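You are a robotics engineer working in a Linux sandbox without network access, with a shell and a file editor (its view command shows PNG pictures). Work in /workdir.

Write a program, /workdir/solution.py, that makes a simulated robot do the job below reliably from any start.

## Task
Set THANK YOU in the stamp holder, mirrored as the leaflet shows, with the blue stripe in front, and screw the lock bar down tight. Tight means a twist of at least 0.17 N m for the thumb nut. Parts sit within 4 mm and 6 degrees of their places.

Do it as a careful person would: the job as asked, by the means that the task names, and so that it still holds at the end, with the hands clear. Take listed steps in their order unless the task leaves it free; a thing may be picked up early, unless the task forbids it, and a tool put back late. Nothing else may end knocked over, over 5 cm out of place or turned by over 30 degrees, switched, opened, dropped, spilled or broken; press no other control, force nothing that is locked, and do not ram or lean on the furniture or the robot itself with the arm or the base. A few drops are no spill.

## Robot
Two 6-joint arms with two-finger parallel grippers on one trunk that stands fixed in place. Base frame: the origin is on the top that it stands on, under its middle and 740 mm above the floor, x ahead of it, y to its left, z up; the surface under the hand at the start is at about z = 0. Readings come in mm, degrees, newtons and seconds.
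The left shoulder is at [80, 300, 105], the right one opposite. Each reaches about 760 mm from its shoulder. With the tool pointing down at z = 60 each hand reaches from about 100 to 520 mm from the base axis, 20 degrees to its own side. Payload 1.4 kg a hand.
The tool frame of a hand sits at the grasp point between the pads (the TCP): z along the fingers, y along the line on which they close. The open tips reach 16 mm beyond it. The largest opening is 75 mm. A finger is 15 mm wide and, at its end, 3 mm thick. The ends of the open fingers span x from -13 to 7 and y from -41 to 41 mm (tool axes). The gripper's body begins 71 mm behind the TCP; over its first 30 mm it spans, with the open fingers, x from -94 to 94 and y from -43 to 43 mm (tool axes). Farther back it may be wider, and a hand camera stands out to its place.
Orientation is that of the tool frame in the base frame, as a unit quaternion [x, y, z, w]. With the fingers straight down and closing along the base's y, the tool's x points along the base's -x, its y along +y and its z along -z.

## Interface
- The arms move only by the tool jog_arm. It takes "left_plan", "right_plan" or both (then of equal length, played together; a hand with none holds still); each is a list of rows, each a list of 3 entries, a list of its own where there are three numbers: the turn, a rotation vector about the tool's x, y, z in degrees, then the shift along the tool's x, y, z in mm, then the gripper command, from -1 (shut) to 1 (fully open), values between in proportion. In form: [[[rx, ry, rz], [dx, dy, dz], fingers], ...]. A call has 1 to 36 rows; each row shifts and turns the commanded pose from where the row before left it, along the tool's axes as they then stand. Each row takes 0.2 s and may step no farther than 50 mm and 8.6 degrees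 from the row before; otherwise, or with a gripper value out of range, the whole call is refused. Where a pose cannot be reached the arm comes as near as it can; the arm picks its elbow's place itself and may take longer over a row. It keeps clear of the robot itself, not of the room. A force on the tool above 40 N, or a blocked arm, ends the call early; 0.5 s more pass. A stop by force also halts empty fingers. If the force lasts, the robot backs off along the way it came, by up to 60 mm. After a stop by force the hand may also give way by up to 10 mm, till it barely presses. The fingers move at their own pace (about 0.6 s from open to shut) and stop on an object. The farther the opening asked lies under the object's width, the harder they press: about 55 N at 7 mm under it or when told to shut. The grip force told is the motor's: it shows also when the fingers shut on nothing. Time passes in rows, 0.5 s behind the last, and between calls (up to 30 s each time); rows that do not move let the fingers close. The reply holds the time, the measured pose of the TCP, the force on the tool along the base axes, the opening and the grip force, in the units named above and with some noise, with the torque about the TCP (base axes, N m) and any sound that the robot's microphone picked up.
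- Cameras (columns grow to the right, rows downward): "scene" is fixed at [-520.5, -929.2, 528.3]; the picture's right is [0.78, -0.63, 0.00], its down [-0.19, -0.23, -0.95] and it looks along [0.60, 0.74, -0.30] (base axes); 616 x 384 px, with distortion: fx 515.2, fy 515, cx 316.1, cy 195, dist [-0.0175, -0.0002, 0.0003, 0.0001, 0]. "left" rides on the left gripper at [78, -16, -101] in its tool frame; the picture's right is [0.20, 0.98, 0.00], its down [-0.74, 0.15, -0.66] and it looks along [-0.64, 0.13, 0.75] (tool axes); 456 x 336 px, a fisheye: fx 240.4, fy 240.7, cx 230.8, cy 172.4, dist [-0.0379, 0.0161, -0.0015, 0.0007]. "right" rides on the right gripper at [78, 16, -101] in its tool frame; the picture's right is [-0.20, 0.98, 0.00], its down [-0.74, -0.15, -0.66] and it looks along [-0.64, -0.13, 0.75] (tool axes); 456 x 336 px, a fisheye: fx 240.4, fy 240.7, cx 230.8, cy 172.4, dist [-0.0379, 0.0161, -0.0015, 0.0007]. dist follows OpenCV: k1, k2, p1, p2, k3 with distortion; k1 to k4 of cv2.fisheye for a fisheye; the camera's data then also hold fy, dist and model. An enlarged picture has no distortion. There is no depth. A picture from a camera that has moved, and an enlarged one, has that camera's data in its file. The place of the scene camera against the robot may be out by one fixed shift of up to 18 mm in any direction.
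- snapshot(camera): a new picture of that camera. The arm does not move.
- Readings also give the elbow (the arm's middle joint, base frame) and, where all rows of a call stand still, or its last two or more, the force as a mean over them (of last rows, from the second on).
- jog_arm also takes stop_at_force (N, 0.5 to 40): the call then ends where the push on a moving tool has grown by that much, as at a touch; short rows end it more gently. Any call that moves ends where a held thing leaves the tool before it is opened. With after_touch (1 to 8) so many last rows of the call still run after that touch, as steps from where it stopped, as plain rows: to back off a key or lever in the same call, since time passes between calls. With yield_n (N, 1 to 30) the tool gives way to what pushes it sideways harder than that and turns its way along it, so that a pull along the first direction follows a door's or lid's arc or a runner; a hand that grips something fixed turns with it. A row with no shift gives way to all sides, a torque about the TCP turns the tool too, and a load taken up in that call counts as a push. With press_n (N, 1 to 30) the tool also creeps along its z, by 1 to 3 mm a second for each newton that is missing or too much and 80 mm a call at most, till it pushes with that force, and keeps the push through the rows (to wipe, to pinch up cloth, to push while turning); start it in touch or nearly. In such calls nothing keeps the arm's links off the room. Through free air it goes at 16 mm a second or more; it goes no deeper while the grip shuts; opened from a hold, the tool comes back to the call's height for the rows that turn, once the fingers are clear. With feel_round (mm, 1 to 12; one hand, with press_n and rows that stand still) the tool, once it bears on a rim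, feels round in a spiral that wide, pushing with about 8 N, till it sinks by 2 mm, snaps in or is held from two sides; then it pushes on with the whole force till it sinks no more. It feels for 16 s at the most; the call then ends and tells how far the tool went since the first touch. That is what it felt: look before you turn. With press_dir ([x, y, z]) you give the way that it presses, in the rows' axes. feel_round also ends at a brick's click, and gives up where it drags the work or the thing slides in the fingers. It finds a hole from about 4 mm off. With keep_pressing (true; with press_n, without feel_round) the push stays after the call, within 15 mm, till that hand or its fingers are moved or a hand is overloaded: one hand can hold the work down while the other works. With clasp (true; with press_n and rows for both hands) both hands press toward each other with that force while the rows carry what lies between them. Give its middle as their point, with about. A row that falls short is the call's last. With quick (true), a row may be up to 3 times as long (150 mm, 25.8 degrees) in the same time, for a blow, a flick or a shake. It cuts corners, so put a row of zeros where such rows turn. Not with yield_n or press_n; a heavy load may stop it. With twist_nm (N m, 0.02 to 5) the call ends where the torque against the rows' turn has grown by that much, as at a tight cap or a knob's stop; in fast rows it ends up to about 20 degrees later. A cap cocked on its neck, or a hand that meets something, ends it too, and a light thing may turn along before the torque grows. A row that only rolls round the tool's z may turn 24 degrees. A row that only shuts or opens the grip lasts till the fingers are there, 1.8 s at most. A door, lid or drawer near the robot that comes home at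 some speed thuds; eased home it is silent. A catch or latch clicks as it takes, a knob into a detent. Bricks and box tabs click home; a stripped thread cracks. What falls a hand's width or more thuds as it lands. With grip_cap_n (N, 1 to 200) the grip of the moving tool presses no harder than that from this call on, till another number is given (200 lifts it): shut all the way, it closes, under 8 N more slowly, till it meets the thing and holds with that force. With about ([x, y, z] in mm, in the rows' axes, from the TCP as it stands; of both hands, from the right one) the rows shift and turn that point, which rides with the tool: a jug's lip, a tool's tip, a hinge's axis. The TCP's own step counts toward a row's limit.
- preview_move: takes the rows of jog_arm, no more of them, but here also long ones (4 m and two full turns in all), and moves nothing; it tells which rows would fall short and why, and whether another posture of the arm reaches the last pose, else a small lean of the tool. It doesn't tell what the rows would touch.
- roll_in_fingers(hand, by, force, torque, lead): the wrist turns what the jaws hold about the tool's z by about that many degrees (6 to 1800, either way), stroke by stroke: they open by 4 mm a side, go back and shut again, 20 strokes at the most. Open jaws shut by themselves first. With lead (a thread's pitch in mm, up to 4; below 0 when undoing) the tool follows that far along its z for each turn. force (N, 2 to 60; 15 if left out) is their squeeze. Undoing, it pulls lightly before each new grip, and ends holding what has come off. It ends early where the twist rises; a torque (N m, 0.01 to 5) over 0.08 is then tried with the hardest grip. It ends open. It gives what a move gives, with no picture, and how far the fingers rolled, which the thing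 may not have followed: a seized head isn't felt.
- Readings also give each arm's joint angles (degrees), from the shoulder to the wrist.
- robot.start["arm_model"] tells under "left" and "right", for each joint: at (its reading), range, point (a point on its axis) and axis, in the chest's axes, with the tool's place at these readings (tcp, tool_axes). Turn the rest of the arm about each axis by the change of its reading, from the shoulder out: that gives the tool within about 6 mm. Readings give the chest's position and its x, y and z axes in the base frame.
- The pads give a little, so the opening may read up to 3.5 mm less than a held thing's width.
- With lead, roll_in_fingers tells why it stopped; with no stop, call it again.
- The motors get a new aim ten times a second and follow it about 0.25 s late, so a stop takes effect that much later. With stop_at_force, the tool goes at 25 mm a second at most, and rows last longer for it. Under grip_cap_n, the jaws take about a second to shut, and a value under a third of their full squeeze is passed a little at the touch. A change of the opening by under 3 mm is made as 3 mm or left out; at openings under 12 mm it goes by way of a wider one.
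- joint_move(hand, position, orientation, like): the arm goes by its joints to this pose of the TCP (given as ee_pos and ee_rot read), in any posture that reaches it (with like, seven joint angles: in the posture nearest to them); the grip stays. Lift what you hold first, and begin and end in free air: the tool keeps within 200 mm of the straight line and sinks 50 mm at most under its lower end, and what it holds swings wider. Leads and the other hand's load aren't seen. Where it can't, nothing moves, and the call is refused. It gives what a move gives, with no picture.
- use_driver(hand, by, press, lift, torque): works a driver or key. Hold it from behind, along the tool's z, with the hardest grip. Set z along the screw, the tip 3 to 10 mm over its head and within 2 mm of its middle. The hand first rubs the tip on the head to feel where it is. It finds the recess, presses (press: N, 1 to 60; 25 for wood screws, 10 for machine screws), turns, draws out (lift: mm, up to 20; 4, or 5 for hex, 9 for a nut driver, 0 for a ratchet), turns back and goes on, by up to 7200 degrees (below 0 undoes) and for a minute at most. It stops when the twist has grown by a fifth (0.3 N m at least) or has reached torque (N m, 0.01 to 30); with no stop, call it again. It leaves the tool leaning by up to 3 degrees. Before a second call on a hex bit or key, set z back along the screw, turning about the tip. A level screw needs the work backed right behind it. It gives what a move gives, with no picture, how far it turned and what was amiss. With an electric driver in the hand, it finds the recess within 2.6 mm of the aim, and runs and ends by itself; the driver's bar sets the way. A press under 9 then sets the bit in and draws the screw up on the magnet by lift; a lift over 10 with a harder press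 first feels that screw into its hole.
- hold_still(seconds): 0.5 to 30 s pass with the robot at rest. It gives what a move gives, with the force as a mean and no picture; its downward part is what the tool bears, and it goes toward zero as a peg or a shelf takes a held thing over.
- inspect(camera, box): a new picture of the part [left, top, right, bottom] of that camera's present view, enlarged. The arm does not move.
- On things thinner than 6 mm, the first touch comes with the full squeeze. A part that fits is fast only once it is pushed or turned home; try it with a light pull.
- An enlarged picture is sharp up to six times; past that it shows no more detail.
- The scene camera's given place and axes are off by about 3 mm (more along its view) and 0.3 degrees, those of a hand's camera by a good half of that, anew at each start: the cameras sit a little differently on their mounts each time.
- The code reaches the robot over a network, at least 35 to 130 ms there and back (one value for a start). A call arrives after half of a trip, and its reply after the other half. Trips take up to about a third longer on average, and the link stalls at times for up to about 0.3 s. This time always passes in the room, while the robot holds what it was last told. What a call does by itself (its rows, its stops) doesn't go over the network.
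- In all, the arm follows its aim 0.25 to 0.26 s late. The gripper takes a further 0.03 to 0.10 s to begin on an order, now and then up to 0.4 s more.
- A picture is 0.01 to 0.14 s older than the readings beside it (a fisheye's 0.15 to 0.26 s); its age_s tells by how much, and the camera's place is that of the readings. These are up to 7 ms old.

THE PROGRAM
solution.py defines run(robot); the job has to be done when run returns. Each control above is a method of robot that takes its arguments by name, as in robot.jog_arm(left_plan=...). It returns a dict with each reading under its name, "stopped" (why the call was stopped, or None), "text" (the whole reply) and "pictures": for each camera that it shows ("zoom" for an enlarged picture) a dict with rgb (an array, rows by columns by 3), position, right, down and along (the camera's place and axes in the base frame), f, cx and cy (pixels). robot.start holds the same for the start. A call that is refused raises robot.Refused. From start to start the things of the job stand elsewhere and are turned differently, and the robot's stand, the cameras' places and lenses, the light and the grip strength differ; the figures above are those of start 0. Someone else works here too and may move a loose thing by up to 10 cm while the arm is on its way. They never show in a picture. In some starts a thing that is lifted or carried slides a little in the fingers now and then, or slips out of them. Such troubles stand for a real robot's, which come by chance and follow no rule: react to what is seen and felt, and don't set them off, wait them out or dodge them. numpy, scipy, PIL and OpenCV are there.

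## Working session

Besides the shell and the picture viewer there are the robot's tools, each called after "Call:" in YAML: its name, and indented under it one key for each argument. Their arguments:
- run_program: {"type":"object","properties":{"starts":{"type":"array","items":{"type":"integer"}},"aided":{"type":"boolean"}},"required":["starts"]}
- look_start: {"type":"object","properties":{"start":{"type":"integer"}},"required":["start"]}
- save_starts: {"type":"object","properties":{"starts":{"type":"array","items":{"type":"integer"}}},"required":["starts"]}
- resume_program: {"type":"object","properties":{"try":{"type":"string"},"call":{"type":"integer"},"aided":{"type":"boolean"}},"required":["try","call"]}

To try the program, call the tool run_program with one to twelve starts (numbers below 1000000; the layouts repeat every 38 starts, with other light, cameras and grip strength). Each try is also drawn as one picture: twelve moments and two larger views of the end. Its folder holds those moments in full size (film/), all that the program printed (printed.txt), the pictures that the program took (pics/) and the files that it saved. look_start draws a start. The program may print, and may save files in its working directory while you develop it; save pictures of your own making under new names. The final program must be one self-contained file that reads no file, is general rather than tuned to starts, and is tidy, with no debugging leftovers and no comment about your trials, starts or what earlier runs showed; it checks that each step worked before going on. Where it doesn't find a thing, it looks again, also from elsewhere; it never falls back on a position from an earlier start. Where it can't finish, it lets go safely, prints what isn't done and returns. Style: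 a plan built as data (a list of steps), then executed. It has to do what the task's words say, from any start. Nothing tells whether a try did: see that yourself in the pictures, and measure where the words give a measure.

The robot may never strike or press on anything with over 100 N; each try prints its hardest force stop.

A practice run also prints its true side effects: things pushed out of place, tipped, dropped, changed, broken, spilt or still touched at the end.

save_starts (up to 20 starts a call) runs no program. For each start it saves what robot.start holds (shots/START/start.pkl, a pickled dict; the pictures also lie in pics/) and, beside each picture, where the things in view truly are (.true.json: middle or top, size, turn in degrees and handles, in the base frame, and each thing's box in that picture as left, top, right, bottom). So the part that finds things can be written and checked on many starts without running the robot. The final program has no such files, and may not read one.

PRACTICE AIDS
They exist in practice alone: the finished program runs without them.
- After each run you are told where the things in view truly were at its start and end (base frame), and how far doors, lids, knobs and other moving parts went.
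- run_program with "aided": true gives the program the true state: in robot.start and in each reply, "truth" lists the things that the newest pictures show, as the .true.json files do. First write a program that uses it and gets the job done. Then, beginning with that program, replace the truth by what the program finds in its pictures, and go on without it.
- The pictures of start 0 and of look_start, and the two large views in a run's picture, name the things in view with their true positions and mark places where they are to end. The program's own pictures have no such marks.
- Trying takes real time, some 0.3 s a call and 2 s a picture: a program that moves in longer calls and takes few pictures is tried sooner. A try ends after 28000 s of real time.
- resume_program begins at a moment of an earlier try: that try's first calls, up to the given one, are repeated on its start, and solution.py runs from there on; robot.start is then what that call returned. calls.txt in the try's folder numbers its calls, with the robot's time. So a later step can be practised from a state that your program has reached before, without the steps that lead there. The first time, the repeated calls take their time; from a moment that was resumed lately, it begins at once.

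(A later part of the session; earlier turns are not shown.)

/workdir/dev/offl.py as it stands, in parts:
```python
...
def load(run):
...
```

```bash
cd /workdir/dev/parts; cat 10_geometry.py 20_view.py
```

```text
"""Set THANK YOU in the stamp holder and screw the lock bar down.

Lengths are in mm and angles in degrees; a pose is a 4 x 4 matrix.
"""
import itertools
from dataclasses import dataclass

import cv2
import numpy as np
from scipy import ndimage
from scipy.linalg import block_diag
from scipy.spatial.transform import Rotation


class Trouble(Exception):
    """A step did not work."""


# ---------------------------------------------------------------- geometry

def rot_x(angle):
    c, s = np.cos(np.radians(angle)), np.sin(np.radians(angle))
    return np.array([[1, 0, 0], [0, c, -s], [0, s, c]])


def rot_y(angle):
    c, s = np.cos(np.radians(angle)), np.sin(np.radians(angle))
    return np.array([[c, 0, s], [0, 1, 0], [-s, 0, c]])


def rot_z(angle):
    c, s = np.cos(np.radians(angle)), np.sin(np.radians(angle))
    return np.array([[c, -s, 0], [s, c, 0], [0, 0, 1]])


def pose(rotation=None, position=(0, 0, 0)):
    result = np.eye(4)
    if rotation is not None:
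        result[:3, :3] = rotation
    result[:3, 3] = position
    return result


def shift(x=0.0, y=0.0, z=0.0):
    return pose(None, (x, y, z))


def flat(x, y, yaw, z=0.0):
    return pose(rot_z(yaw), (x, y, z))


def inv(a):
    return pose(a[:3, :3].T, -a[:3, :3].T @ a[:3, 3])


def apply(a, points):
    return np.asarray(points, float) @ a[:3, :3].T + a[:3, 3]


def from_vector(v):
    """Pose from a rotation vector followed by a shift."""
    return pose(cv2.Rodrigues(np.radians(np.array(v[:3], float)))[0], v[3:6])


def to_vector(a):
    return np.r_[np.degrees(Rotation.from_matrix(a[:3, :3]).as_rotvec()), a[:3, 3]]


def blend(a, b, share):
    turn = to_vector(inv(a) @ b)[:3] * share
    return pose(a[:3, :3] @ from_vector(np.r_[turn, 0, 0, 0])[:3, :3], a[:3, 3] + share * (b[:3, 3] - a[:3, 3]))


def yaw_of(a):
    return np.degrees(np.arctan2(a[1, 0] - a[0, 1], a[0, 0] + a[1, 1]))


def tilt_of(a):
    return np.degrees(np.arccos(np.clip(a[2, 2], -1, 1)))


def wrap(angle, period=360.0):
    return (angle + period / 2) % period - period / 2


def norm(v, axis=None):
    return np.linalg.norm(v, axis=axis)


def apart(a, b):
    """Distance of two poses along the table."""
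    return norm(a[:2, 3] - b[:2, 3])


def corners(low, high):
    return np.array(list(itertools.product(*zip(low, high))), float)


def jacobian(function, x, step=1e-3):
    value = function(x)
    return value, np.array([(function(x + step * unit) - value) / step for unit in np.eye(len(x))]).T


# -------------------------------------------------------------- kinematics

SIDES = {"left": 1, "right": -1}
UPPER_ARM, FOREARM, FOREARM_BEND, WRIST = 264.0, 252.24, 13.76, 74.0
TOOL = np.array([44.0, 0.0, 166.4])
SHOULDER = np.array([20.0, 0.0, 105.0])
JOINT_LOW = np.array([-148, -88, 2, -88, 2, -118.0])
JOINT_HIGH = np.array([173, 118, 175, 88, 178, 118.0])


def arm_foot(side):
    return np.array([60.0, 300.0 * side, 0.0])


def forward(side, q):
    swing, pitch = rot_z(-side * q[0]), rot_y(q[1] + q[2] + q[3])
    wrist = (SHOULDER + UPPER_ARM * rot_y(q[1])[:, 2] + FOREARM * rot_y(q[1] + q[2] - FOREARM_BEND)[:, 2]
             + WRIST * pitch[:, 2])
    rotation = swing @ pitch @ rot_x(-side * (q[4] - 90)) @ rot_z(-side * q[5])
    return pose(rotation, arm_foot(side) + swing @ wrist + rotation @ TOOL)


def inverse(side, tool):
    """Joint angles for a tool pose, or None beyond the arm's length."""
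    wrist = tool[:3, 3] - tool[:3, :3] @ TOOL - arm_foot(side)
    swing = np.degrees(np.arctan2(wrist[1], wrist[0]))
    m = rot_z(-swing) @ tool[:3, :3]
    sideways = -np.degrees(np.arcsin(np.clip(m[1, 2], -1, 1)))
    pitch = np.degrees(np.arctan2(m[0, 2], m[2, 2])) % 360
    roll = np.degrees(np.arctan2(m[1, 0], m[1, 1]))
    x, _, z = rot_z(-swing) @ wrist - SHOULDER - WRIST * rot_y(pitch)[:, 2]
    cosine = (x * x + z * z - UPPER_ARM ** 2 - FOREARM ** 2) / (2 * UPPER_ARM * FOREARM)
    if abs(cosine) > 1:
        return None
    bend = np.arccos(cosine)
    shoulder = np.degrees(np.arctan2(x, z) - np.arctan2(FOREARM * np.sin(bend), UPPER_ARM + FOREARM * cosine))
    elbow = np.degrees(bend) + FOREARM_BEND
    return np.array([-side * swing, shoulder, elbow, pitch - shoulder - elbow, 90 - side * sideways, -side * roll])


def joint_room(q):
    """How far the joint nearest to its end is from it."""
    return -99.0 if q is None else min((q - JOINT_LOW).min(), (JOINT_HIGH - q).min())


def tool_down(x, y, z, yaw, lean=0.0):
    """Fingers down, the camera looking along yaw; lean tips the fingers that way."""
    return pose(rot_z(yaw) @ rot_y(180 - lean), (x, y, z))
# ---------------------------------------------------------------- pictures

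# A finger along the tool's z: where, its edges in x, and its thickness.
FINGER = [(16, -7, 6, 3), (-10, -19, 8, 8), (-30, -29, 10, 15), (-50, -45, 13, 24), (-72, -94, 18, 34)]
PALM = corners((-94, -75, -100), (20, 75, -68))


def camera_pose(picture):
    axes = np.array([picture["right"], picture["down"], picture["along"]]).T
    return pose(Rotation.from_matrix(axes).as_matrix(), picture["position"])


def project(picture, points):
    """Pixels of points given in the camera's axes."""
    centre = picture["cx"], picture["cy"]
    if picture.get("model") != "fisheye":
        return points[..., :2] / np.maximum(points[..., 2:], 1e-3) * picture["f"] + centre
    radius = np.maximum(norm(points[..., :2], -1), 1e-9)
    angle = np.arctan2(radius, points[..., 2])
    angle = angle * (1 + sum(k * angle ** (2 * i + 2) for i, k in enumerate(picture["dist"])))
    return points[..., :2] * (angle / radius)[..., None] * (picture["f"], picture["fy"]) + centre


def sample(image, pixels, smooth=cv2.INTER_LINEAR):
    grid = pixels.reshape(-1, pixels.shape[-2], 2).astype(np.float32)
    values = cv2.remap(image, grid, None, smooth, borderMode=cv2.BORDER_REPLICATE)
    return values.reshape(pixels.shape[:-1] + image.shape[2:])


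class View:
    """A picture of a hand's camera; camera() gives the best known pose that it was taken from."""

    def __init__(self, picture, camera, tool, width):
        self.picture, self.camera, self.tool, self.width = picture, camera, tool, width
        self.f = picture["f"]
        self.size = np.array(picture["rgb"].shape[1::-1])
        self.log = np.log(cv2.GaussianBlur(picture["rgb"].astype(np.float32), (0, 0), 0.7) + 8)
        self.grain = 2.5 * np.median(abs(self.log[2:, :, 1] - self.log[:-2, :, 1]))
        self.hand = self.hand_mask(2.5)

    def pixels(self, points):
        return project(self.picture, points)

    def fill(self, mask, points):
        """Mark the outline of a convex body given in the camera's axes."""
        outline = np.clip(self.pixels(points), -5000, 5000).round().astype(np.int32)
        cv2.fillConvexPoly(mask, cv2.convexHull(outline), 1)

    def blank(self):
        return np.zeros(self.size[::-1], np.uint8)

    def hand_mask(self, margin):
        mask = self.blank()
        for side, sections in itertools.product((-1, 1), zip(FINGER, FINGER[1:])):
            self.fill(mask, apply(self.tool, [[x, side * (self.width / 2 + y), z + margin]
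                                              for z, back, front, thick in sections
                                              for x in (back - margin, front + margin)
                                              for y in (-margin, thick + margin)]))
        self.fill(mask, apply(self.tool, PALM))
        return mask

    def shows(self, pixels):
        index = np.clip(pixels.round().astype(int), 0, self.size - 1)
        return (pixels > 2).all(-1) & (pixels < self.size - 3).all(-1) & (self.hand[index[..., 1], index[..., 0]] == 0)


class Plan:
    """A square of a level plane as one view shows it, redrawn from straight above."""

    def __init__(self, view, centre, half, z, step):
        self.view, self.z, self.step, self.origin = view, z, step, np.array(centre[:2]) - half
        ticks = np.arange(0, 2 * half, step)
        x, y = np.meshgrid(self.origin[0] + ticks, self.origin[1] + ticks)
        self.points = np.dstack([x, y, np.full_like(x, z)])
        pixels = view.pixels(apply(inv(view.camera()), self.points))
        self.seen = view.shows(pixels)
        self.log = sample(view.log, pixels)
        self.red, self.green, self.blue = np.moveaxis(self.log, -1, 0)
        self.warmth = self.red - self.blue

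    def level(self, image, share=50):
        return np.percentile(image[self.seen], share) if self.seen.any() else 0.0

    def disc(self, radius):
        return cv2.getStructuringElement(cv2.MORPH_ELLIPSE, (2 * round(radius / self.step) + 1,) * 2)

    def blobs(self, mask, least, most):
        """The points of each connected part of a mask whose area lies between these bounds."""
        count, labels, stats, _ = cv2.connectedComponentsWithStats((mask & self.seen).astype(np.uint8))
        return [self.points[labels == k][:, :2] for k in range(1, count)
                if least < stats[k, cv2.CC_STAT_AREA] * self.step ** 2 < most]


def strip_of(points):
    """Pose, length and width of the narrowest rectangle round level points."""
    (x, y), (a, b), angle = cv2.minAreaRect(points.astype(np.float32))
    return flat(x, y, angle if a > b else angle + 90), max(a, b), min(a, b)


# ------------------------------------------------- fitting shapes to edges

# How the logarithms of red, green and blue change across an edge, going outward; the last entry
# is 1 where the change may have either sign.
PLATE, BLUE, RIM = (2.3, .3, -1.7, 0), (.5, .1, -.5, 0), (.33, .34, .33, 0)
WOOD, INK, FOLD = (-1, 0, 1, 0), (0, .5, 0, 0), (.33, .34, .33, 1)


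def edge_points(points, along, outward, look):
    """One row for each point of an edge: place, direction, outward direction and look."""
    return np.hstack([points] + [np.broadcast_to(part, (len(points), np.shape(part)[-1])) for part in (along, outward, look)])


def straight_edge(a, b, outward, look, step, trim=1.2):
    a, b = np.array(a, float), np.array(b, float)
    length = norm(b - a)
    along = (b - a) / length
    return edge_points(a + np.linspace(trim, length - trim, max(3, int(length / step)))[:, None] * along, along, outward, look)


def box_edges(low, high, eye, outline, fold, step):
    """The edges of a box that can be seen from eye."""
    ends, edges = np.array([low, high], float), []
    for axis, first, second in itertools.product(range(3), (0, 1), (0, 1)):
        i, j = (axis + 1) % 3, (axis + 2) % 3
        a, outward = ends[0].copy(), np.zeros(3)
        a[[i, j]], outward[[i, j]] = (ends[first, i], ends[second, j]), (2 * first - 1, 2 * second - 1)
        b = a.copy()
        b[axis] = ends[1, axis]
        facing = np.sort(((eye - a) * outward)[[i, j]]) / norm(eye - a)
        if facing[0] <= 0 < facing[1]:
            edges.append(straight_edge(a, b, outward, outline, step))
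        elif facing[0] > 0.15 and fold:
            edges.append(straight_edge(a, b, outward, fold, step))
    return edges


def round_edge(centre, radius, outward, look, count):
    angles = np.linspace(0, 2 * np.pi, count, endpoint=False)
    radial = np.c_[np.cos(angles), np.sin(angles), np.zeros(count)]
    return edge_points(centre + radius * radial, np.cross((0, 0, 1), radial), outward * radial, look)


def hidden(points, eye, boxes):
    """Which points have one of the boxes (pose, low corner, high corner) between them and the eye."""
    result = np.zeros(len(points), bool)
    for place, low, high in boxes:
        start = apply(inv(place), points)
        ray = apply(inv(place), eye) - start + 1e-9
        a, b = (low - start) / ray, (high - start) / ray
        result |= np.maximum(np.minimum(a, b).max(1), 0) < np.minimum(np.maximum(a, b).min(1), 1)
    return result


def search_edges(view, place, edges, reach):
    """Look across each edge point.

    Gives how far off, in pixels, the likeliest edges lie and how clear they are, how a turn and
    shift of the shape would move the point across, and whether it is in view.
    """
    local = apply(place, edges[:, :3])
    pixels = view.pixels(local)
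    along, outward = (view.pixels(local + .1 * edges[:, k:k + 3] @ place[:3, :3].T) - pixels for k in (3, 6))
    along /= norm(along, 1)[:, None] + 1e-9
    normal = along[:, ::-1] * (1, -1)
    normal *= np.sign((outward * normal).sum(1) + 1e-12)[:, None]
    offsets = np.arange(-2 * reach - 3, 2 * reach + 4) / 2
    grid = pixels[:, None] + offsets[:, None] * normal[:, None]
    profile = sum(sample(view.log, grid + k * along[:, None], cv2.INTER_CUBIC) for k in (-2, 0, 2)) / 3
    response = np.einsum("nkc,nc->nk", profile[:, 4:] - profile[:, :-4], edges[:, 9:12])
    response = np.where(edges[:, 12:] > 0, abs(response), response)
    free = view.shows(grid[:, 2:-2])
    in_view = free[:, free.shape[1] // 2] & (local[:, 2] > 10)
    before, middle, after = response[:, :-2], response[:, 1:-1], response[:, 2:]
    peaks = np.where((middle >= before) & (middle > after) & free[:, :-2] & free[:, 2:], middle, 0)
    offsets = offsets[3:-3] + np.clip((before - after) / np.minimum(before - 2 * middle + after, -1e-9) / 4, -.5, .5)
    best = np.arange(len(edges))[:, None], np.argsort(-peaks)[:, :4]
    strength = np.maximum(peaks[best] - view.grain, 0) * in_view[:, None]
    depth = np.maximum(local[:, 2:], 10)
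    slope = np.c_[normal, -(normal * local[:, :2]).sum(1, keepdims=True) / depth] * view.f / depth @ place[:3, :3]
    return offsets[best], strength / (strength + .06), np.c_[np.radians(np.cross(edges[:, :3], slope)), slope], in_view


@dataclass
class Sight:
    """A shape as one view shows it."""
    pose: np.ndarray        # in the camera's axes
    cov: np.ndarray         # of a turn and a shift in the shape's own axes
    score: float            # how well its edges in view were found, from 0 to 1
    shown: float            # share of its edges that are in view
    surprise: float = 0.0


def fit_shape(view, shape, guess, reach, spread, covers=()):
    """Fit a shape, guessed in the camera's axes and up to reach mm off; covers are boxes that may hide it."""
    random = np.random.default_rng(0)
    place, prior = guess, np.diag(1 / np.array(spread, float) ** 2)
    scale = view.f / max(guess[2, 3], 50)
    slack = max(.8, .2 * scale)
    for pixels, count in zip(np.geomspace(max(reach * scale, 3 * slack), 3 * slack, 4), (24, 24, 12, 1)):
        edges = shape.edges(inv(place)[:3, 3])
        total = len(edges)
        edges = edges[~hidden(apply(place, edges[:, :3]), np.zeros(3), covers)]
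        if len(edges) < 10:
            return Sight(guess, np.eye(6), 0.0, 0.0)
        offsets, clarity, slope, in_view = search_edges(view, place, edges, round(pixels))
        squares = (slope[:, :, None] * slope[:, None]).reshape(-1, 36)
        drift = to_vector(inv(guess) @ place)
        tries = random.multivariate_normal(np.zeros(6), np.linalg.inv(
            (in_view @ squares).reshape(6, 6) * 16 / (in_view.sum() + 1) / pixels ** 2 + prior), count)
        tries[0] = 0
        for width in np.geomspace(max(pixels / 3, slack), max(pixels / 8, slack), 5):
            miss = offsets - (tries @ slope.T)[..., None]
            match = clarity * np.exp(-.5 * (miss / width) ** 2)
            miss, match = np.take_along_axis(miss, match.argmax(2)[..., None], 2)[..., 0], match.max(2)
            info = (match @ squares).reshape(-1, 6, 6) / width ** 2
            pull = (match * miss) @ slope / width ** 2 - (drift + tries) @ prior
            tries += np.linalg.solve(info + prior, pull[..., None])[..., 0]
        best = (match.sum(1) - ((drift + tries) ** 2 @ prior).sum(1)).argmax()
        place = place @ from_vector(tries[best])
    ray = np.r_[0, 0, 0, inv(place)[:3, 3] * .15 / shape.size]
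    cov = (np.linalg.inv(info[best] / 2 + np.eye(6) * 1e-6) + np.outer(ray, ray)
           + np.diag([(15 / shape.size) ** 2] * 3 + [.02] * 3))
    return Sight(place, cov, match[best].sum() / max(in_view.sum(), 10), in_view.sum() / total)
```

```bash
cd /workdir/dev/parts; cat 30_shapes.py 40_find.py 50_calibration.py
```

```text
# ------------------------------------------------------- the things' shapes

# The holder's origin is on the table under the middle of its rib; x runs along the rib, and the
# blue stripe lies toward -y.
FLOOR, RIB_TOP, WALL_TOP = 10.0, 15.85, 20.65
POCKET_END, POCKET_INNER, POCKET_OUTER = 51.1, 9.0, 34.07
STUD_X, STUD_RADIUS, STUD_TOP = 72.0, 3.5, 40.0


def box(low, high, place=np.eye(4), inset=0.0):
    return place, np.minimum(low, high) + inset, np.maximum(low, high) - inset


class Holder:
    size = 150.0
    low, high = (-90, -51.8, 0), (90, 44.85, FLOOR)
    stripe_middle = -46.5
    parts = ([box(low, high, inset=.25), box((-82.7, -POCKET_INNER, 0), (82.7, POCKET_INNER, RIB_TOP), inset=.25)]
             + [box((-57, s * POCKET_OUTER, 0), (57, s * 39.8, WALL_TOP), inset=.25) for s in (-1, 1)]
             + [box((t * POCKET_END, s * POCKET_INNER, 0), (t * 57, s * 39.8, WALL_TOP), inset=.25)
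                for s in (-1, 1) for t in (-1, 1)]
             + [box((s * STUD_X - 5, -5, 0), (s * STUD_X + 5, 5, STUD_TOP)) for s in (-1, 1)])

    def __init__(self):
        step, (x, front, back, z) = 4, (40.05, -50.45, -42.6, 10.7)
        end, inner, outer, top = POCKET_END, POCKET_INNER, POCKET_OUTER, WALL_TOP
        lines = [((-x, front, z), (x, front, z), (0, -1, 0), BLUE), ((-x, back, z), (x, back, z), (0, 1, 0), BLUE)]
        for s in (-1, 1):
            lines += [((s * x, front, z), (s * x, back, z), (s, 0, 0), BLUE),
                      ((-end, s * outer, top), (end, s * outer, top), (0, s, 0), RIM),
                      ((-57, s * 39.8, top), (57, s * 39.8, top), (0, -s, 0), FOLD),
                      ((-82.7, s * inner, RIB_TOP), (82.7, s * inner, RIB_TOP), (0, -s, 0), RIM),
                      ((s * 82.7, -inner, RIB_TOP), (s * 82.7, inner, RIB_TOP), (-s, 0, 0), FOLD)]
            for t in (-1, 1):
                lines += [((t * end, s * inner, top), (t * end, s * outer, top), (t, 0, 0), RIM),
                          ((t * 57, s * inner, top), (t * 57, s * 39.8, top), (-t, 0, 0), FOLD)]
        self.lines = np.vstack([straight_edge(*line, step) for line in lines])

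    def edges(self, eye):
        edges = np.vstack(box_edges(self.low, self.high, eye, PLATE, FOLD, 4) + [self.lines])
        return edges[~hidden(edges[:, :3], eye, self.parts)]


HOLDER = Holder()
# ---------------------------------------------------------- finding things

def holder_guesses(view, centre, half):
    """Where the holder would stand, for each blue stripe in view."""
    plan = Plan(view, centre, half, FLOOR, 1.0)
    bluer, cooler = plan.blue - plan.green, -plan.warmth
    mask = (bluer > plan.level(bluer) + .22) & (cooler > plan.level(cooler) + .5)
    guesses = []
    for points in plan.blobs(mask, 200, 1300):
        place, length, width = strip_of(points)
        if 55 < length < 105 and width < 16:
            guesses += [place @ flat(0, 0, turn) @ shift(y=-HOLDER.stripe_middle) for turn in (0, 180)]
    return guesses
# ------------------------------------------------------------- calibration

# What sets an arm apart from its readings, with the usual size and spread of each part.
OFFSET, STAND, MOUNT, FLEX, LOCAL = slice(0, 6), slice(6, 12), slice(12, 18), 18, slice(19, 25)
LOCAL_SPREAD = np.array([.12, .08, .08, .12, .12, .12])
ERROR_MEAN = np.r_[0, 1.7, 0, 0, 0, 0, 0, -1.4, 0, 2, 0, -3, np.zeros(6), 1.1, np.zeros(6)]
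ERROR_SPREAD = np.r_[1.2, .8, .6, 4, 2, 5, .6, .6, .1, 15, 3, 3, .25, .25, .25, 2, 2, 2, .4, LOCAL_SPREAD]
ERRORS = len(ERROR_MEAN)


def stand_of(side, error):
    return shift(*arm_foot(side)) @ from_vector(error[STAND]) @ shift(*-arm_foot(side))


def joint_error(q, error):
    result = error[OFFSET] + error[LOCAL]
    result[3] += error[FLEX] * np.sin(np.radians(q[1:4].sum()))
    return result


def true_tool(side, q, error):
    return stand_of(side, error) @ forward(side, q + joint_error(q, error))


class Calibration:
    """Kalman filter over the errors of both arms and the holder's place on the table."""

    HOLDER = slice(2 * ERRORS, 2 * ERRORS + 3)

    def __init__(self):
        self.mean = np.r_[ERROR_MEAN, ERROR_MEAN, 0, 0, 0]
        self.cov = np.diag(np.r_[ERROR_SPREAD, ERROR_SPREAD, 1, 1, 1] ** 2)

    @staticmethod
    def part(side):
        return slice(0, ERRORS) if side > 0 else slice(ERRORS, 2 * ERRORS)

    def error(self, side):
        return self.mean[self.part(side)]

    @property
    def holder(self):
        return flat(*self.mean[self.HOLDER])

    def loosen_holder(self, spread):
        self.cov[self.HOLDER, self.HOLDER] += np.diag(np.array([spread, spread, spread / 2]) ** 2)

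    def reset_holder(self, place):
        self.mean[self.HOLDER] = place[0, 3], place[1, 3], yaw_of(place)
        self.loosen_holder(100)

    def moved(self, side, change):
        """What is left of an arm's error changes with its posture."""
        index = np.arange(len(self.mean))[self.part(side)][LOCAL]
        keep = np.exp(-norm(change) / 25 - np.minimum(abs(change), .3))
        self.mean[index] *= keep
        self.cov[index] *= keep[:, None]
        self.cov[:, index] *= keep
        self.cov[index, index] += (1 - keep ** 2) * LOCAL_SPREAD ** 2

    def observe(self, view, sight, gate, is_holder=False):
        """Take in the sight of something that stands on the table; gives its place, or None if it cannot."""
        mean, cov = self.mean, self.cov
        if not is_holder:
            guess = view.camera(mean) @ sight.pose
            mean = np.r_[mean, guess[:2, 3], yaw_of(guess)]
            cov = block_diag(cov, np.eye(3) * 100 ** 2)
        state = mean
        for _ in range(3):
            miss, slope = jacobian(lambda x: to_vector(inv(view.camera(x) @ sight.pose) @ flat(*x[-3:])), state)
            miss = miss + slope @ (mean - state)
            weight = np.linalg.inv(slope @ cov @ slope.T + sight.cov)
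            gain = cov @ slope.T @ weight
            state = mean - gain @ miss
        sight.surprise = np.sqrt(miss @ weight @ miss)
        if sight.surprise > gate:
            return None
        size = len(self.mean)
        cov = (cov - gain @ slope @ cov)[:size, :size]
        self.mean, self.cov = state[:size], (cov + cov.T) / 2
        return flat(*state[-3:])
```

```bash
cd /workdir/dev/parts; cat 60_arm.py; cd ..; cat exp.py offl.py logw.py build.py
```

```text
# --------------------------------------------------------------------- arm

DRAG = np.array([.65, .9, .85, .85, .65, .9])          # a moving joint trails its aim by this much
BREAKAWAY = np.array([1.1, 1.9, 1.3, 1.2, 1.3, 1.1])   # a short push below this does not move it
PUSH_GAIN = 0.4                                        # its move for each degree of push beyond that
PUSH_MOST = np.array([.55, 1.1, 1.1, 1., 1., 1.1])     # the farthest that a short push moves it well
SCATTER = np.array([.17, .3, .25, .17, .1, .12])       # how well such a move can be dosed
SAG = np.array([0, .2, .2, 0, 0, 0])                   # a joint at rest lies this much past its aim
WIND_UP = np.array([.13, .07, .03, .08, .18, .15])     # the motor's turn against its link, per degree of lead
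BACKLASH, TAUT = 0.13, 0.45                            # of the first joint, and the lead that takes it up
ROW_SHIFT, ROW_TURN, CALL_ROWS = 48.0, 8.3, 36
FULL_OPENING = 75.0


class Interrupted(Trouble):
    """The robot ended a move early."""


def row_share(a, b):
    """The step between two poses, as a share of the longest row."""
    step = to_vector(inv(a) @ b)
    return max(norm(step[:3]) / ROW_TURN, norm(step[3:]) / ROW_SHIFT)


class Arm:
    """One arm: where it truly is, moves that allow for its friction, and its camera."""

    def __init__(self, robot, name, calibration):
        self.robot, self.name, self.side, self.calibration = robot, name, SIDES[name], calibration
        self.lens = robot.start["pictures"][name]
        self.q = np.delete(robot.start["arm_model"][name]["at"], 2)
        self.mount = inv(forward(self.side, self.q)) @ camera_pose(self.lens)
        self.breakaway = BREAKAWAY.copy()
        self.aim = None
        self.opening = FULL_OPENING
        self.read(robot.start)

    # Where it is

    def read(self, reply):
        q = np.delete(reply[self.name + "_joint angles"], 2)
        position, slope = jacobian(lambda v: forward(self.side, v)[:3, 3], q)
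        self.note(q + slope.T @ np.linalg.solve(slope @ slope.T + np.eye(3), reply[self.name + "_ee_pos"] - position))
        self.width = reply[self.name + "_gripper_width"]
        self.reply = reply

    def note(self, motors):
        """The links' angles follow from the motors' and from how hard these push."""
        self.lead = np.zeros(6) if self.aim is None else inverse(self.side, self.aim) + SAG - motors
        q = motors - WIND_UP * np.clip(self.lead, -4, 4)
        q[0] -= BACKLASH * np.tanh(self.lead[0] / .08)
        self.calibration.moved(self.side, np.where(abs(q - self.q) > .05, q - self.q, 0))
        self.q = q

    def tool_at(self, q):
        return true_tool(self.side, q, self.calibration.error(self.side))

    @property
    def tool(self):
        return self.tool_at(self.q)

    def joints_for(self, tool):
        """The readings at which the tool truly has this pose, or None."""
        error = self.calibration.error(self.side)
        q = inverse(self.side, inv(stand_of(self.side, error)) @ tool)
        return None if q is None else q - joint_error(q, error)

    def room(self, tool):
        return joint_room(self.joints_for(tool))

    def joints_near(self, tool):
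        """Readings for this place of the tool, with the fingers tipped outward as far as the wrist needs."""
        radial = tool[:2, 3] - arm_foot(self.side)[:2]
        swing = rot_z(np.degrees(np.arctan2(radial[1], radial[0])))
        for lean in range(0, 60, 2):
            q = self.joints_for(pose(swing @ rot_y(-lean) @ swing.T @ tool[:3, :3], tool[:3, 3]))
            if q is not None and joint_room(np.r_[q[:5], 0]) > 1.5:
                return np.clip(q, JOINT_LOW + 1, JOINT_HIGH - 1)
        raise Trouble("out of reach")

    def raised(self, tool, height):
        return self.joints_near(shift(z=max(height - tool[2, 3], 0)) @ tool)

    # Commands

    def find_aim(self):
        """Make the commanded pose known by commanding the present one."""
        self.aim = forward(self.side, np.clip(self.q - SAG, JOINT_LOW + .5, JOINT_HIGH - .5))
        self.read(self.robot.joint_move(hand=self.name, position=self.aim[:3, 3].tolist(),
                                        orientation=Rotation.from_matrix(self.aim[:3, :3]).as_quat().tolist()))

    def jog(self, rows, **options):
        grip = float(np.clip(2 * self.opening / FULL_OPENING - 1, -1, 1))
        plan = [[list(map(float, row[:3])), list(map(float, row[3:])), grip] for row in rows]
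        self.read(self.robot.jog_arm(**{self.name + "_plan": plan}, **options))
        if self.reply["stopped"] or "out of reach" in self.reply["text"]:
            self.aim = None
            raise Interrupted(self.reply["stopped"] or "out of reach")

    def send(self, aims, **options):
        """Command these joint angles, one row each."""
        if self.aim is None:
            self.find_aim()
        rows = []
        for q in aims:
            start, end = self.aim, forward(self.side, np.clip(q, JOINT_LOW + .2, JOINT_HIGH - .2))
            count = int(row_share(start, end)) + 1
            for k in range(count):
                rows.append(np.round(to_vector(inv(self.aim) @ blend(start, end, (k + 1) / count)), 1))
                self.aim = self.aim @ from_vector(rows[-1])
        for k in range(0, len(rows), CALL_ROWS):
            self.jog(rows[k:k + CALL_ROWS], **options)

    def follow(self, path, speed=0.8):
        """Pass through these joint angles, leading each joint by its drag."""
        points = [self.q]
        for q in path:
            start = points[-1]
            length = sum(row_share(forward(self.side, start + (q - start) * k / 4),
                                   forward(self.side, start + (q - start) * (k + 1) / 4)) for k in range(4))
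            points += list(np.linspace(start, q, int(length / speed) + 2)[1:])
        aims, way = [], np.zeros(6)
        for before, q in zip(points, points[1:]):
            way = np.where(abs(q - before) > .03, np.sign(q - before), way)
            aims.append(q - SAG + way * DRAG)
        self.send(aims + [aims[-1]] * 2 + [self.resting(points[-1], way[0])])
        self.tauten()

    def resting(self, q, way=0):
        """The aim that leaves the joints at rest there, with the first one's backlash taken up."""
        return q - SAG + np.eye(6)[0] * np.copysign(TAUT, way or self.lead[0])

    def tauten(self):
        if abs(self.lead[0]) < .12:
            self.send([self.resting(self.q)])

    def line_to(self, start, end):
        """Joint angles along a straight line of the tool, or None where it leaves the arm's reach."""
        count = int(2 * row_share(start, end)) + 1
        path = [self.joints_for(blend(start, end, (k + 1) / count)) for k in range(count)]
        return None if min(map(joint_room, path)) < 0 else path

    def slide(self, *poses, speed=0.8):
        lines = [self.line_to(a, b) for a, b in zip((self.tool,) + poses, poses)]
        if None in lines:
            raise Trouble("out of reach")
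        self.follow(sum(lines, []), speed)

    def nudge(self, change):
        """Move joints by a fraction of a degree: a short push beyond their breakaway."""
        way, before = np.sign(change), self.q
        rest = self.resting(before)
        push = before - SAG + way * self.breakaway + np.clip(change, -PUSH_MOST, PUSH_MOST) / PUSH_GAIN
        push = np.where(way == 0, rest, push)
        push = rest + (push - rest) / max(1.0, 1.1 * row_share(forward(self.side, rest), forward(self.side, push)))
        self.send([rest, push, self.resting(before + change / 2, way[0])])
        self.tauten()
        expected = PUSH_GAIN * (abs(push + SAG - before) - self.breakaway)
        short = np.clip(expected - way * (self.q - before), -.3, .3)
        self.breakaway = np.clip(self.breakaway + abs(way) * short * .7, .6 * BREAKAWAY, 2 * BREAKAWAY)

    def miss(self, target, held, q=None):
        """Turn and shift from a target to what rides on the tool, in the target's axes."""
        return to_vector(inv(target) @ self.tool_at(self.q if q is None else q) @ held)

    def settle(self, target, held, tolerance, rounds=10):
        """Bring what rides on the tool to a target, each time by the joints that do it most surely."""
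        for _ in range(rounds):
            miss, slope = jacobian(lambda q: self.miss(target, held, q) / tolerance, self.q)
            if abs(miss).max() < 1:
                return True
            choices = []
            for used in itertools.product((0, 1), repeat=6):
                part = slope * used
                change = -np.linalg.solve(part.T @ part + np.eye(6) * .1, part.T @ miss)
                change = np.clip(self.q + change, JOINT_LOW + 1, JOINT_HIGH - 1) - self.q
                change = np.where(abs(change) > .02, change, 0) * used
                cost = ((miss + part @ change) ** 2).sum() + ((part * SCATTER) ** 2).sum() * .5
                if change.any():
                    choices.append((cost, change))
            if not choices:
                break
            change = min(choices, key=lambda choice: choice[0])[1]
            if (abs(change) > 1.8 * PUSH_MOST).any():
                self.follow([self.q + change])
            else:
                self.nudge(change)
        return abs(self.miss(target, held) / tolerance).max() < 1

    def grip(self, opening, **options):
        self.opening = opening
        self.jog([np.zeros(6)] * 2, **options)

    # Its camera

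    def view_of(self, picture):
        self.note(inverse(self.side, camera_pose(picture) @ inv(self.mount)))
        side, q, mount = self.side, self.q, self.mount

        def camera(state=None):
            error = (self.calibration.mean if state is None else state)[Calibration.part(side)]
            return true_tool(side, q, error) @ mount @ from_vector(error[MOUNT])

        return View(picture, camera, inv(self.camera_on_tool), self.width)

    @property
    def camera_on_tool(self):
        return self.mount @ from_vector(self.calibration.error(self.side)[MOUNT])

    def snapshot(self):
        return self.view_of(self.robot.snapshot(camera=self.name)["pictures"][self.name])

    def zoom_box(self, points, tool=None):
        """The part of the camera's picture that shows these points, or None."""
        local = apply(inv((self.tool if tool is None else tool) @ self.camera_on_tool), points)
        pixels = project(self.lens, local)
        size = np.array(self.lens["rgb"].shape[1::-1])
        low, high = np.clip(pixels.min(0), 0, size), np.clip(pixels.max(0), 0, size)
        if (high - low).min() < 10 or local[:, 2].max() < 0:
            return None
        return [int(v) for v in np.r_[low, high]]

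    def zoom(self, points):
        box = self.zoom_box(points)
        if box is None:
            return None
        return self.view_of(self.robot.inspect(camera=self.name, box=box)["pictures"]["zoom"])
import sys; sys.path.insert(0,'/workdir/dev')
from prog import *
from logw import Log
np.set_printoptions(precision=2,suppress=True,linewidth=200)
IN=lambda a:np.array([a,-5,97,84,55,90.]); OUT=lambda a:np.array([a,-5,97,84,125,-90.]); MID=lambda a:np.array([a,-5,90,84,90,0.])
def tpose(t):
    T=flat(t['centre'][0],t['centre'][1],t.get('yaw',0))
    return T@shift(y=3.5) if 'holder' in t['name'] else T
class Rig:
    def __init__(s,robot):
        s.r=Log(robot); s.cal=Calibration(); s.arms=[Arm(s.r,n,s.cal) for n in SIDES]; s.found=False
    def truth(s):
        T={}
        for n,k,r,tag in s.r.log:
            for t in r.get('truth') or []: T[t['name'] if t['name'] not in('heart block','thumb nut') else (t['name'],round(t['centre'][0]/30),round(t['centre'][1]/30))]=t
        return list(T.values())
    def H(s): return [tpose(t) for t in s.truth() if 'holder' in t['name']][0]
    def world(s,t): return s.cal.holder@inv(s.H())@tpose(t)
    def start(s):
        for a in s.arms:
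            a.opening=0; a.follow([np.r_[a.q[0],a.q[1]-15,a.q[2]+2,84,90,0],MID(a.q[0]),IN(0)])
        for a in s.arms:
            v=a.snapshot(); c=v.camera()[:2,3]
            for g in holder_guesses(v,c,400):
                z=a.zoom(apply(g,corners((-110,-70,0),(110,70,20))))
                si=fit_shape(z,HOLDER,inv(z.camera())@g,12,[4,4,4,10,10,20])
                if si.score>.45 and si.shown>.4:
                    if not s.found: s.cal.reset_holder(z.camera()@si.pose); s.found=True
                    s.cal.observe(z,si,6,True); print('holder',a.name,si.score,si.shown,si.surprise); break
        for a in s.arms: s.park(a)
    def park(s,a):
        a.follow([a.raised(a.tool,130),MID(min(a.q[0],0)),MID(-30)])
    def travel(s,a,T,z=120):
        a.follow([a.raised(a.tool,z),a.raised(T,z),a.joints_near(T)])
    def see_holder(s,a,reach=6,covers=(),say=True):
        z=a.zoom(apply(s.cal.holder,corners((-100,-60,0),(100,55,20))))
        si=fit_shape(z,HOLDER,inv(z.camera())@s.cal.holder,reach,[2,2,2,6,6,6],covers)
        d=to_vector(inv(s.cal.holder)@z.camera()@si.pose)
        ok=si.score>.4 and s.cal.observe(z,si,6,True) is not None
        if say: print(' see',a.name,'%.2f %.2f %.1f'%(si.score,si.shown,si.surprise),d,ok)
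        return ok
    def calibrate(s,a):
        c=s.cal.holder[:2,3]; rad=c-arm_foot(a.side)[:2]; az=np.degrees(np.arctan2(rad[1],rad[0])); a.opening=75
        for k,(roll,z) in enumerate(((0,120),(-50,90),(-105,110),(50,90),(105,100))):
            s.travel(a,tool_down(*c,z,az+roll*a.side),110); s.see_holder(a,20 if k<2 else 8)
    def yaw_for(s,a,p,yaws,z):
        return max(yaws,key=lambda y:min(a.room(tool_down(p[0],p[1],z,y)),20)-.01*abs(wrap(y-np.degrees(np.arctan2(p[1]-300*a.side,p[0]-60)))))
"""offline replay of survey logs"""
import sys; sys.path.insert(0,'/workdir/dev')
import subprocess; subprocess.run(['python','/workdir/dev/build.py'],check=True)
from prog import *
import pickle,glob,time
from sheet import sheet
np.set_printoptions(precision=2,suppress=True,linewidth=200)
RUNS=sorted(glob.glob('/workdir/runs/01[45]_start*'))
def tpose(t):
    T=flat(t['centre'][0],t['centre'][1],t['yaw'])
    return T@shift(y=3.5) if 'holder' in t['name'] else T
def load(run):
    log=pickle.load(open(run+'/log.pkl','rb'))
    class R: start=log[0][2]
    cal=Calibration(); arms={n:Arm(R,n,cal) for n in SIDES}; truth={}
    def views():
        for n,k,r,tag in log[1:]:
            for t in r.get('truth') or []: truth[(t['name'],tuple(t['centre']))]=t
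            if n in('snapshot','inspect'):
                a=arms[k['camera']]; yield a,a.view_of(list(r['pictures'].values())[0]),n,tag
            else:
                for a in arms.values(): a.read(r)
    for n,k,r,tag in log:
        for t in r.get('truth') or []: truth[(t['name'],tuple(t['centre']))]=t
    return cal,arms,truth,views()
def centre_of(view,z=0):
    C=view.camera(); d=C[:3,:3]@np.r_[(view.size/2-[view.picture['cx'],view.picture['cy']])/view.f,1]
    return C[:3,3]+d*(z-C[2,3])/d[2]
def draw(view,shape,place,sc=1,im=None,col=(0,255,0)):
    if im is None: im=cv2.resize(view.picture['rgb'][:,:,::-1],None,fx=sc,fy=sc,interpolation=cv2.INTER_CUBIC)
    for p in view.pixels(apply(place,shape.edges(inv(place)[:3,3])[:,:3])):
        if abs(p).max()<3000: cv2.circle(im,tuple(((p+.5)*sc-.5).round().astype(int).tolist()),1 if sc>1 else 0,col,-1)
    return im
def replay(run):
    """yields (arm,view,name,tag) with the aim tracked"""
    log=pickle.load(open(run+'/log.pkl','rb'))
    class R: start=log[0][2]
    cal=Calibration(); arms={n:Arm(R,n,cal) for n in SIDES}
    def views():
        for n,k,r,tag in log[1:]:
            if n in('snapshot','inspect'):
                if k['camera'] in arms: a=arms[k['camera']]; yield a,a.view_of(list(r['pictures'].values())[0]),n,tag
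            elif n=='joint_move':
                a=arms[k['hand']]; a.aim=pose(Rotation.from_quat(k['orientation']).as_matrix(),k['position']); a.read(r)
            elif n=='jog_arm':
                a=arms['left' if 'left_plan' in k else 'right']
                if a.aim is not None:
                    for row in k[a.name+'_plan']: a.aim=a.aim@from_vector(row[0]+row[1])
                if r['stopped'] or 'out of reach' in r['text']: a.aim=None
                a.read(r)
            elif 'hand' in k: a=arms[k['hand']]; a.aim=None; a.read(r)
    return cal,arms,views(),log
import pickle,time,re
class Log:
    def __init__(s,robot,keep=True):
        s.r=robot; s.start=robot.start; s.Refused=robot.Refused; s.log=[('start',{},robot.start,None)]; s.tag=None; s.n=0
    def __getattr__(s,n):
        def f(**k):
            r=getattr(s.r,n)(**k); s.n+=1; s.log.append((n,k,r,s.tag))
            if n not in('snapshot','inspect'):
                odd=[l for l in r['text'].split('\n') if l.strip() and not re.match(r'(clock|left_|right_|chest|left joints allow|right joints allow)',l) and not re.match(r'(done|ran|moved)\b[^;:]*$',l)]
                if odd: print('   #%d %s:'%(s.n,n),' | '.join(odd)[:400])
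            return r
        return f
    def save(s): pickle.dump(s.log,open('log.pkl','wb'))
import glob
src='\n\n'.join(open(f).read().strip('\n')+'\n' for f in sorted(glob.glob('/workdir/dev/parts/*.py')))
open('/workdir/dev/prog.py','w').write(src)
compile(src,'prog.py','exec')
```

```bash
cd /workdir; cat solution.py; ls runs/018_start21 runs/018_start21/pics | head -80; cat dev/sheet.py; cat tab.py; python tab.py 21; python - <<'E'
import pickle
log=pickle.load(open('/workdir/runs/018_start21/log.pkl','rb'))
for i,(n,k,r,tag) in enumerate(log):
    if n in('inspect',): print(i,n,k,tag and (tag.get('t',{}).get('name') if isinstance(tag,dict) else tag))
print(log[0][2]['truth'][:3])
E
```

```text
import sys; sys.path.insert(0,'/workdir/dev')
from exp import *
def run(robot):
    R=Rig(robot); out=[]; rng=np.random.default_rng(0)
    for a in R.arms:
        a.opening=36; a.follow([np.r_[a.q[0],a.q[1]-15,a.q[2]+2,84,90,0],MID(a.q[0]),MID(-30)])
    for a,q0 in zip(R.arms,([57,42.5,56,83,89,-34],[45,15,88,77,90,30])):
        q0=np.array(q0,float); a.follow([MID(q0[0]),q0])
        for lead in(0,1):
          for js in((0,),(4,),(1,),(2,),(3,5),(0,4)):
            for u in(1.5,-1.5,2.5,-2.5,3.5,-3.5):
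                e=np.zeros(6); e[list(js)]=u
                if js==(0,4): e[4]*=-1
                q=a.q.copy(); rest=q-SAG
                if not lead: a.send([rest])
                a.send([rest]*lead+[rest+e,rest]); out.append(np.r_[a.side,lead,e,a.q-q])
        R.park(a)
    np.save('pulse.npy',out)
runs/018_start21:
calls.txt
film
film.png
log.pkl
pics
printed.txt
solution.py

runs/018_start21/pics:
000_left.json
000_left.png
000_right.json
000_right.png
000_scene.json
000_scene.png
007_left.json
007_left.png
008_zoom.json
008_zoom.png
009_zoom.json
009_zoom.png
010_right.json
010_right.png
016_zoom.json
016_zoom.png
019_zoom.json
019_zoom.png
021_zoom.json
021_zoom.png
024_zoom.json
024_zoom.png
026_zoom.json
026_zoom.png
029_zoom.json
029_zoom.png
031_zoom.json
031_zoom.png
034_zoom.json
034_zoom.png
036_zoom.json
036_zoom.png
039_zoom.json
039_zoom.png
041_zoom.json
041_zoom.png
044_zoom.json
044_zoom.png
046_zoom.json
046_zoom.png
049_zoom.json
049_zoom.png
051_zoom.json
051_zoom.png
054_zoom.json
054_zoom.png
056_zoom.json
056_zoom.png
059_zoom.json
059_zoom.png
061_zoom.json
061_zoom.png
065_zoom.json
065_zoom.png
068_zoom.json
068_zoom.png
070_zoom.json
070_zoom.png
073_zoom.json
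073_zoom.png
075_zoom.json
075_zoom.png
078_zoom.json
078_zoom.png
080_zoom.json
080_zoom.png
083_zoom.json
083_zoom.png
085_zoom.json
085_zoom.png
import cv2,sys,glob,numpy as np
def sheet(ims,fn,cols=4,size=None):
    if size: ims=[cv2.resize(i,(int(i.shape[1]*size),int(i.shape[0]*size)),interpolation=cv2.INTER_AREA if size<1 else cv2.INTER_CUBIC) for i in ims]
    h=max(i.shape[0] for i in ims); w=max(i.shape[1] for i in ims)
    n=(len(ims)+cols-1)//cols; out=np.zeros((h*n,w*cols,3),np.uint8)
    for k,i in enumerate(ims):
        if i.ndim==2: i=cv2.cvtColor(i,cv2.COLOR_GRAY2BGR)
        out[k//cols*h:k//cols*h+i.shape[0],k%cols*w:k%cols*w+i.shape[1]]=i
    cv2.imwrite(fn,out)
if __name__=='__main__':
    fs=sys.argv[3:]; ims=[]
    for f in fs:
        i=cv2.imread(f); cv2.putText(i,f.split('/')[-1][:-4],(3,14),0,0.45,(0,0,255),1); ims.append(i)
    sheet(ims,sys.argv[1],int(sys.argv[2]))
import json,sys,glob,pickle
for s in map(int,sys.argv[1:]):
    T={}
    for c in ['scene','left','right']:
        for t in json.load(open(f'shots/{s}/pics/000_{c}.true.json'))['things']:
            T[(t['name'],tuple(t['centre']))]=t
    d=pickle.load(open(f'shots/{s}/start.pkl','rb'))
    print('==',s,d['pictures']['scene']['position'],d['pictures']['scene']['f'],d['pictures']['scene']['rgb'].shape,d['pictures']['left']['f'],d['pictures']['left']['rgb'].shape, d['left_ee_pos'],d['right_ee_pos'])
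    print('; '.join(f"{k[0].replace('letter ','').replace(' block','')} {int(t['centre'][0])},{int(t['centre'][1])},{int(t['centre'][2])} y{int(t['yaw'])}"+(f" tilt{t['tilt']}" if t['tilt'] else '')+(f" {t['size']}" if 'block' not in k[0] or t['size']!=[20,24,33] else '') for k,t in sorted(T.items())))
== 21 [-492.9  803.6  612.5] 515.2 (384, 616, 3) 240.4 (336, 456, 3) [397.8, 293.8, 113.3] [398.3, -294.7, 121.2]
heart 173,-137,17 y44; heart 178,8,17 y0; lantern post 385,-433,80 y90 [18.0, 18.0, 149.0]; a 324,99,17 y23; e 275,-295,17 y-87; h 171,-64,17 y-17; k 55,154,17 y-73; n 360,-9,17 y179; o 177,80,17 y22; t 431,91,17 y-140; u 184,-201,17 y-99; y 102,-41,17 y-139; lock bar 429,-76,6 y-70 [164.0, 18.0, 12.0]; stamp holder 286,-40,21 y-90 [180.0, 97.0, 42.0]; thumb nut 127,-126,7 y-83 [25.0, 25.0, 13.0]; thumb nut 248,102,7 y164 [25.0, 25.0, 13.0]
6 inspect {'camera': 'left', 'box': [270, 0, 358, 110]} None
7 inspect {'camera': 'left', 'box': [211, 0, 313, 95]} None
12 inspect {'camera': 'left', 'box': [122, 0, 356, 167]} None
14 inspect {'camera': 'left', 'box': [159, 0, 326, 188]} None
16 inspect {'camera': 'left', 'box': [109, 0, 362, 171]} None
18 inspect {'camera': 'left', 'box': [111, 47, 360, 181]} None
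20 inspect {'camera': 'left', 'box': [93, 0, 316, 204]} None
22 inspect {'camera': 'left', 'box': [206, 0, 290, 78]} letter t block
24 inspect {'camera': 'left', 'box': [194, 68, 278, 155]} letter t block
26 inspect {'camera': 'left', 'box': [198, 13, 291, 102]} letter a block
28 inspect {'camera': 'left', 'box': [189, 67, 274, 155]} letter a block
30 inspect {'camera': 'left', 'box': [205, 14, 293, 98]} letter k block
32 inspect {'camera': 'left', 'box': [189, 72, 262, 150]} letter k block
34 inspect {'camera': 'left', 'box': [196, 16, 292, 108]} letter o block
36 inspect {'camera': 'left', 'box': [189, 73, 260, 151]} letter o block
38 inspect {'camera': 'left', 'box': [194, 9, 290, 101]} heart block
40 inspect {'camera': 'left', 'box': [189, 75, 255, 149]} heart block
42 inspect {'camera': 'left', 'box': [196, 17, 287, 106]} thumb nut
44 inspect {'camera': 'left', 'box': [183, 66, 265, 152]} thumb nut
46 inspect {'camera': 'left', 'box': [194, 20, 269, 94]} letter v block
48 inspect {'camera': 'left', 'box': [182, 59, 267, 148]} letter v block
51 inspect {'camera': 'right', 'box': [110, 0, 348, 177]} None
53 inspect {'camera': 'right', 'box': [146, 0, 316, 197]} None
55 inspect {'camera': 'right', 'box': [121, 0, 361, 190]} None
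57 inspect {'camera': 'right', 'box': [89, 2, 344, 171]} None
59 inspect {'camera': 'right', 'box': [137, 0, 342, 196]} None
61 inspect {'camera': 'right', 'box': [159, 7, 256, 99]} letter h block
63 inspect {'camera': 'right', 'box': [191, 70, 270, 154]} letter h block
65 inspect {'camera': 'right', 'box': [161, 3, 262, 101]} letter n block
67 inspect {'camera': 'right', 'box': [197, 81, 264, 154]} letter n block
69 inspect {'camera': 'right', 'box': [164, 10, 262, 104]} heart block
71 inspect {'camera': 'right', 'box': [195, 74, 268, 154]} heart block
73 inspect {'camera': 'right', 'box': [171, 10, 261, 96]} letter y block
75 inspect {'camera': 'right', 'box': [204, 53, 278, 131]} letter y block
78 inspect {'camera': 'right', 'box': [169, 13, 262, 102]} letter u block
80 inspect {'camera': 'right', 'box': [193, 76, 260, 151]} letter u block
82 inspect {'camera': 'right', 'box': [65, 0, 426, 182]} lock bar
85 inspect {'camera': 'right', 'box': [43, 0, 375, 234]} lock bar
87 inspect {'camera': 'right', 'box': [164, 9, 262, 102]} thumb nut
89 inspect {'camera': 'right', 'box': [190, 72, 272, 160]} thumb nut
92 inspect {'camera': 'left', 'box': [150, 0, 334, 203]} None
[{'name': 'stamp holder', 'centre': [286.0, -40.0, 21.0], 'size': [180.0, 97.0, 42.0], 'yaw': -90.0, 'tilt': 0, 'foot_top_z': [0.0, 42.0]}, {'name': 'letter t block', 'centre': [431.0, 91.0, 17.0], 'size': [20.0, 24.0, 33.0], 'yaw': -140.0, 'tilt': 0, 'foot_top_z': [0.0, 33.0]}, {'name': 'letter h block', 'centre': [171.0, -64.0, 17.0], 'size': [20.0, 24.0, 33.0], 'yaw': -17.0, 'tilt': 0, 'foot_top_z': [0.0, 33.0]}]
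```

View /workdir/start0/pics/000_scene.png

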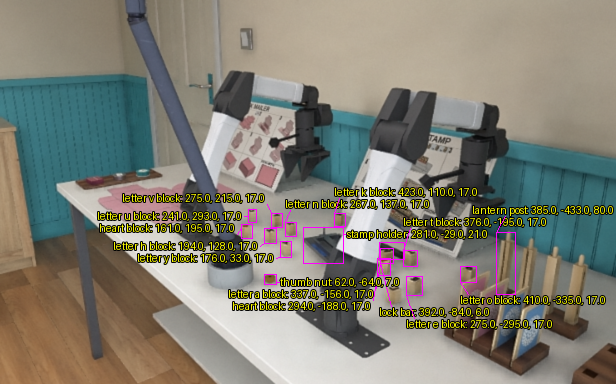

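```bash
cd /workdir/runs/018_start21/pics; python /workdir/dev/sheet.py /tmp/a.png 4 016_zoom.png 026_zoom.png 029_zoom.png 044_zoom.png 046_zoom.png 049_zoom.png 085_zoom.png 089_zoom.png 2>&1 | tail -1; ls | tail -12; python /workdir/dev/sheet.py /tmp/a.png 4 019_zoom.png 026_zoom.png 029_zoom.png 044_zoom.png 046_zoom.png 049_zoom.png $(ls *zoom.png | tail -4 | head -2)
```

```text
AttributeError: 'NoneType' object has no attribute 'shape'
107_zoom.json
107_zoom.png
109_zoom.json
109_zoom.png
111_zoom.json
111_zoom.png
115_zoom.json
115_zoom.png
136_left.json
136_left.png
137_scene.json
137_scene.png
```

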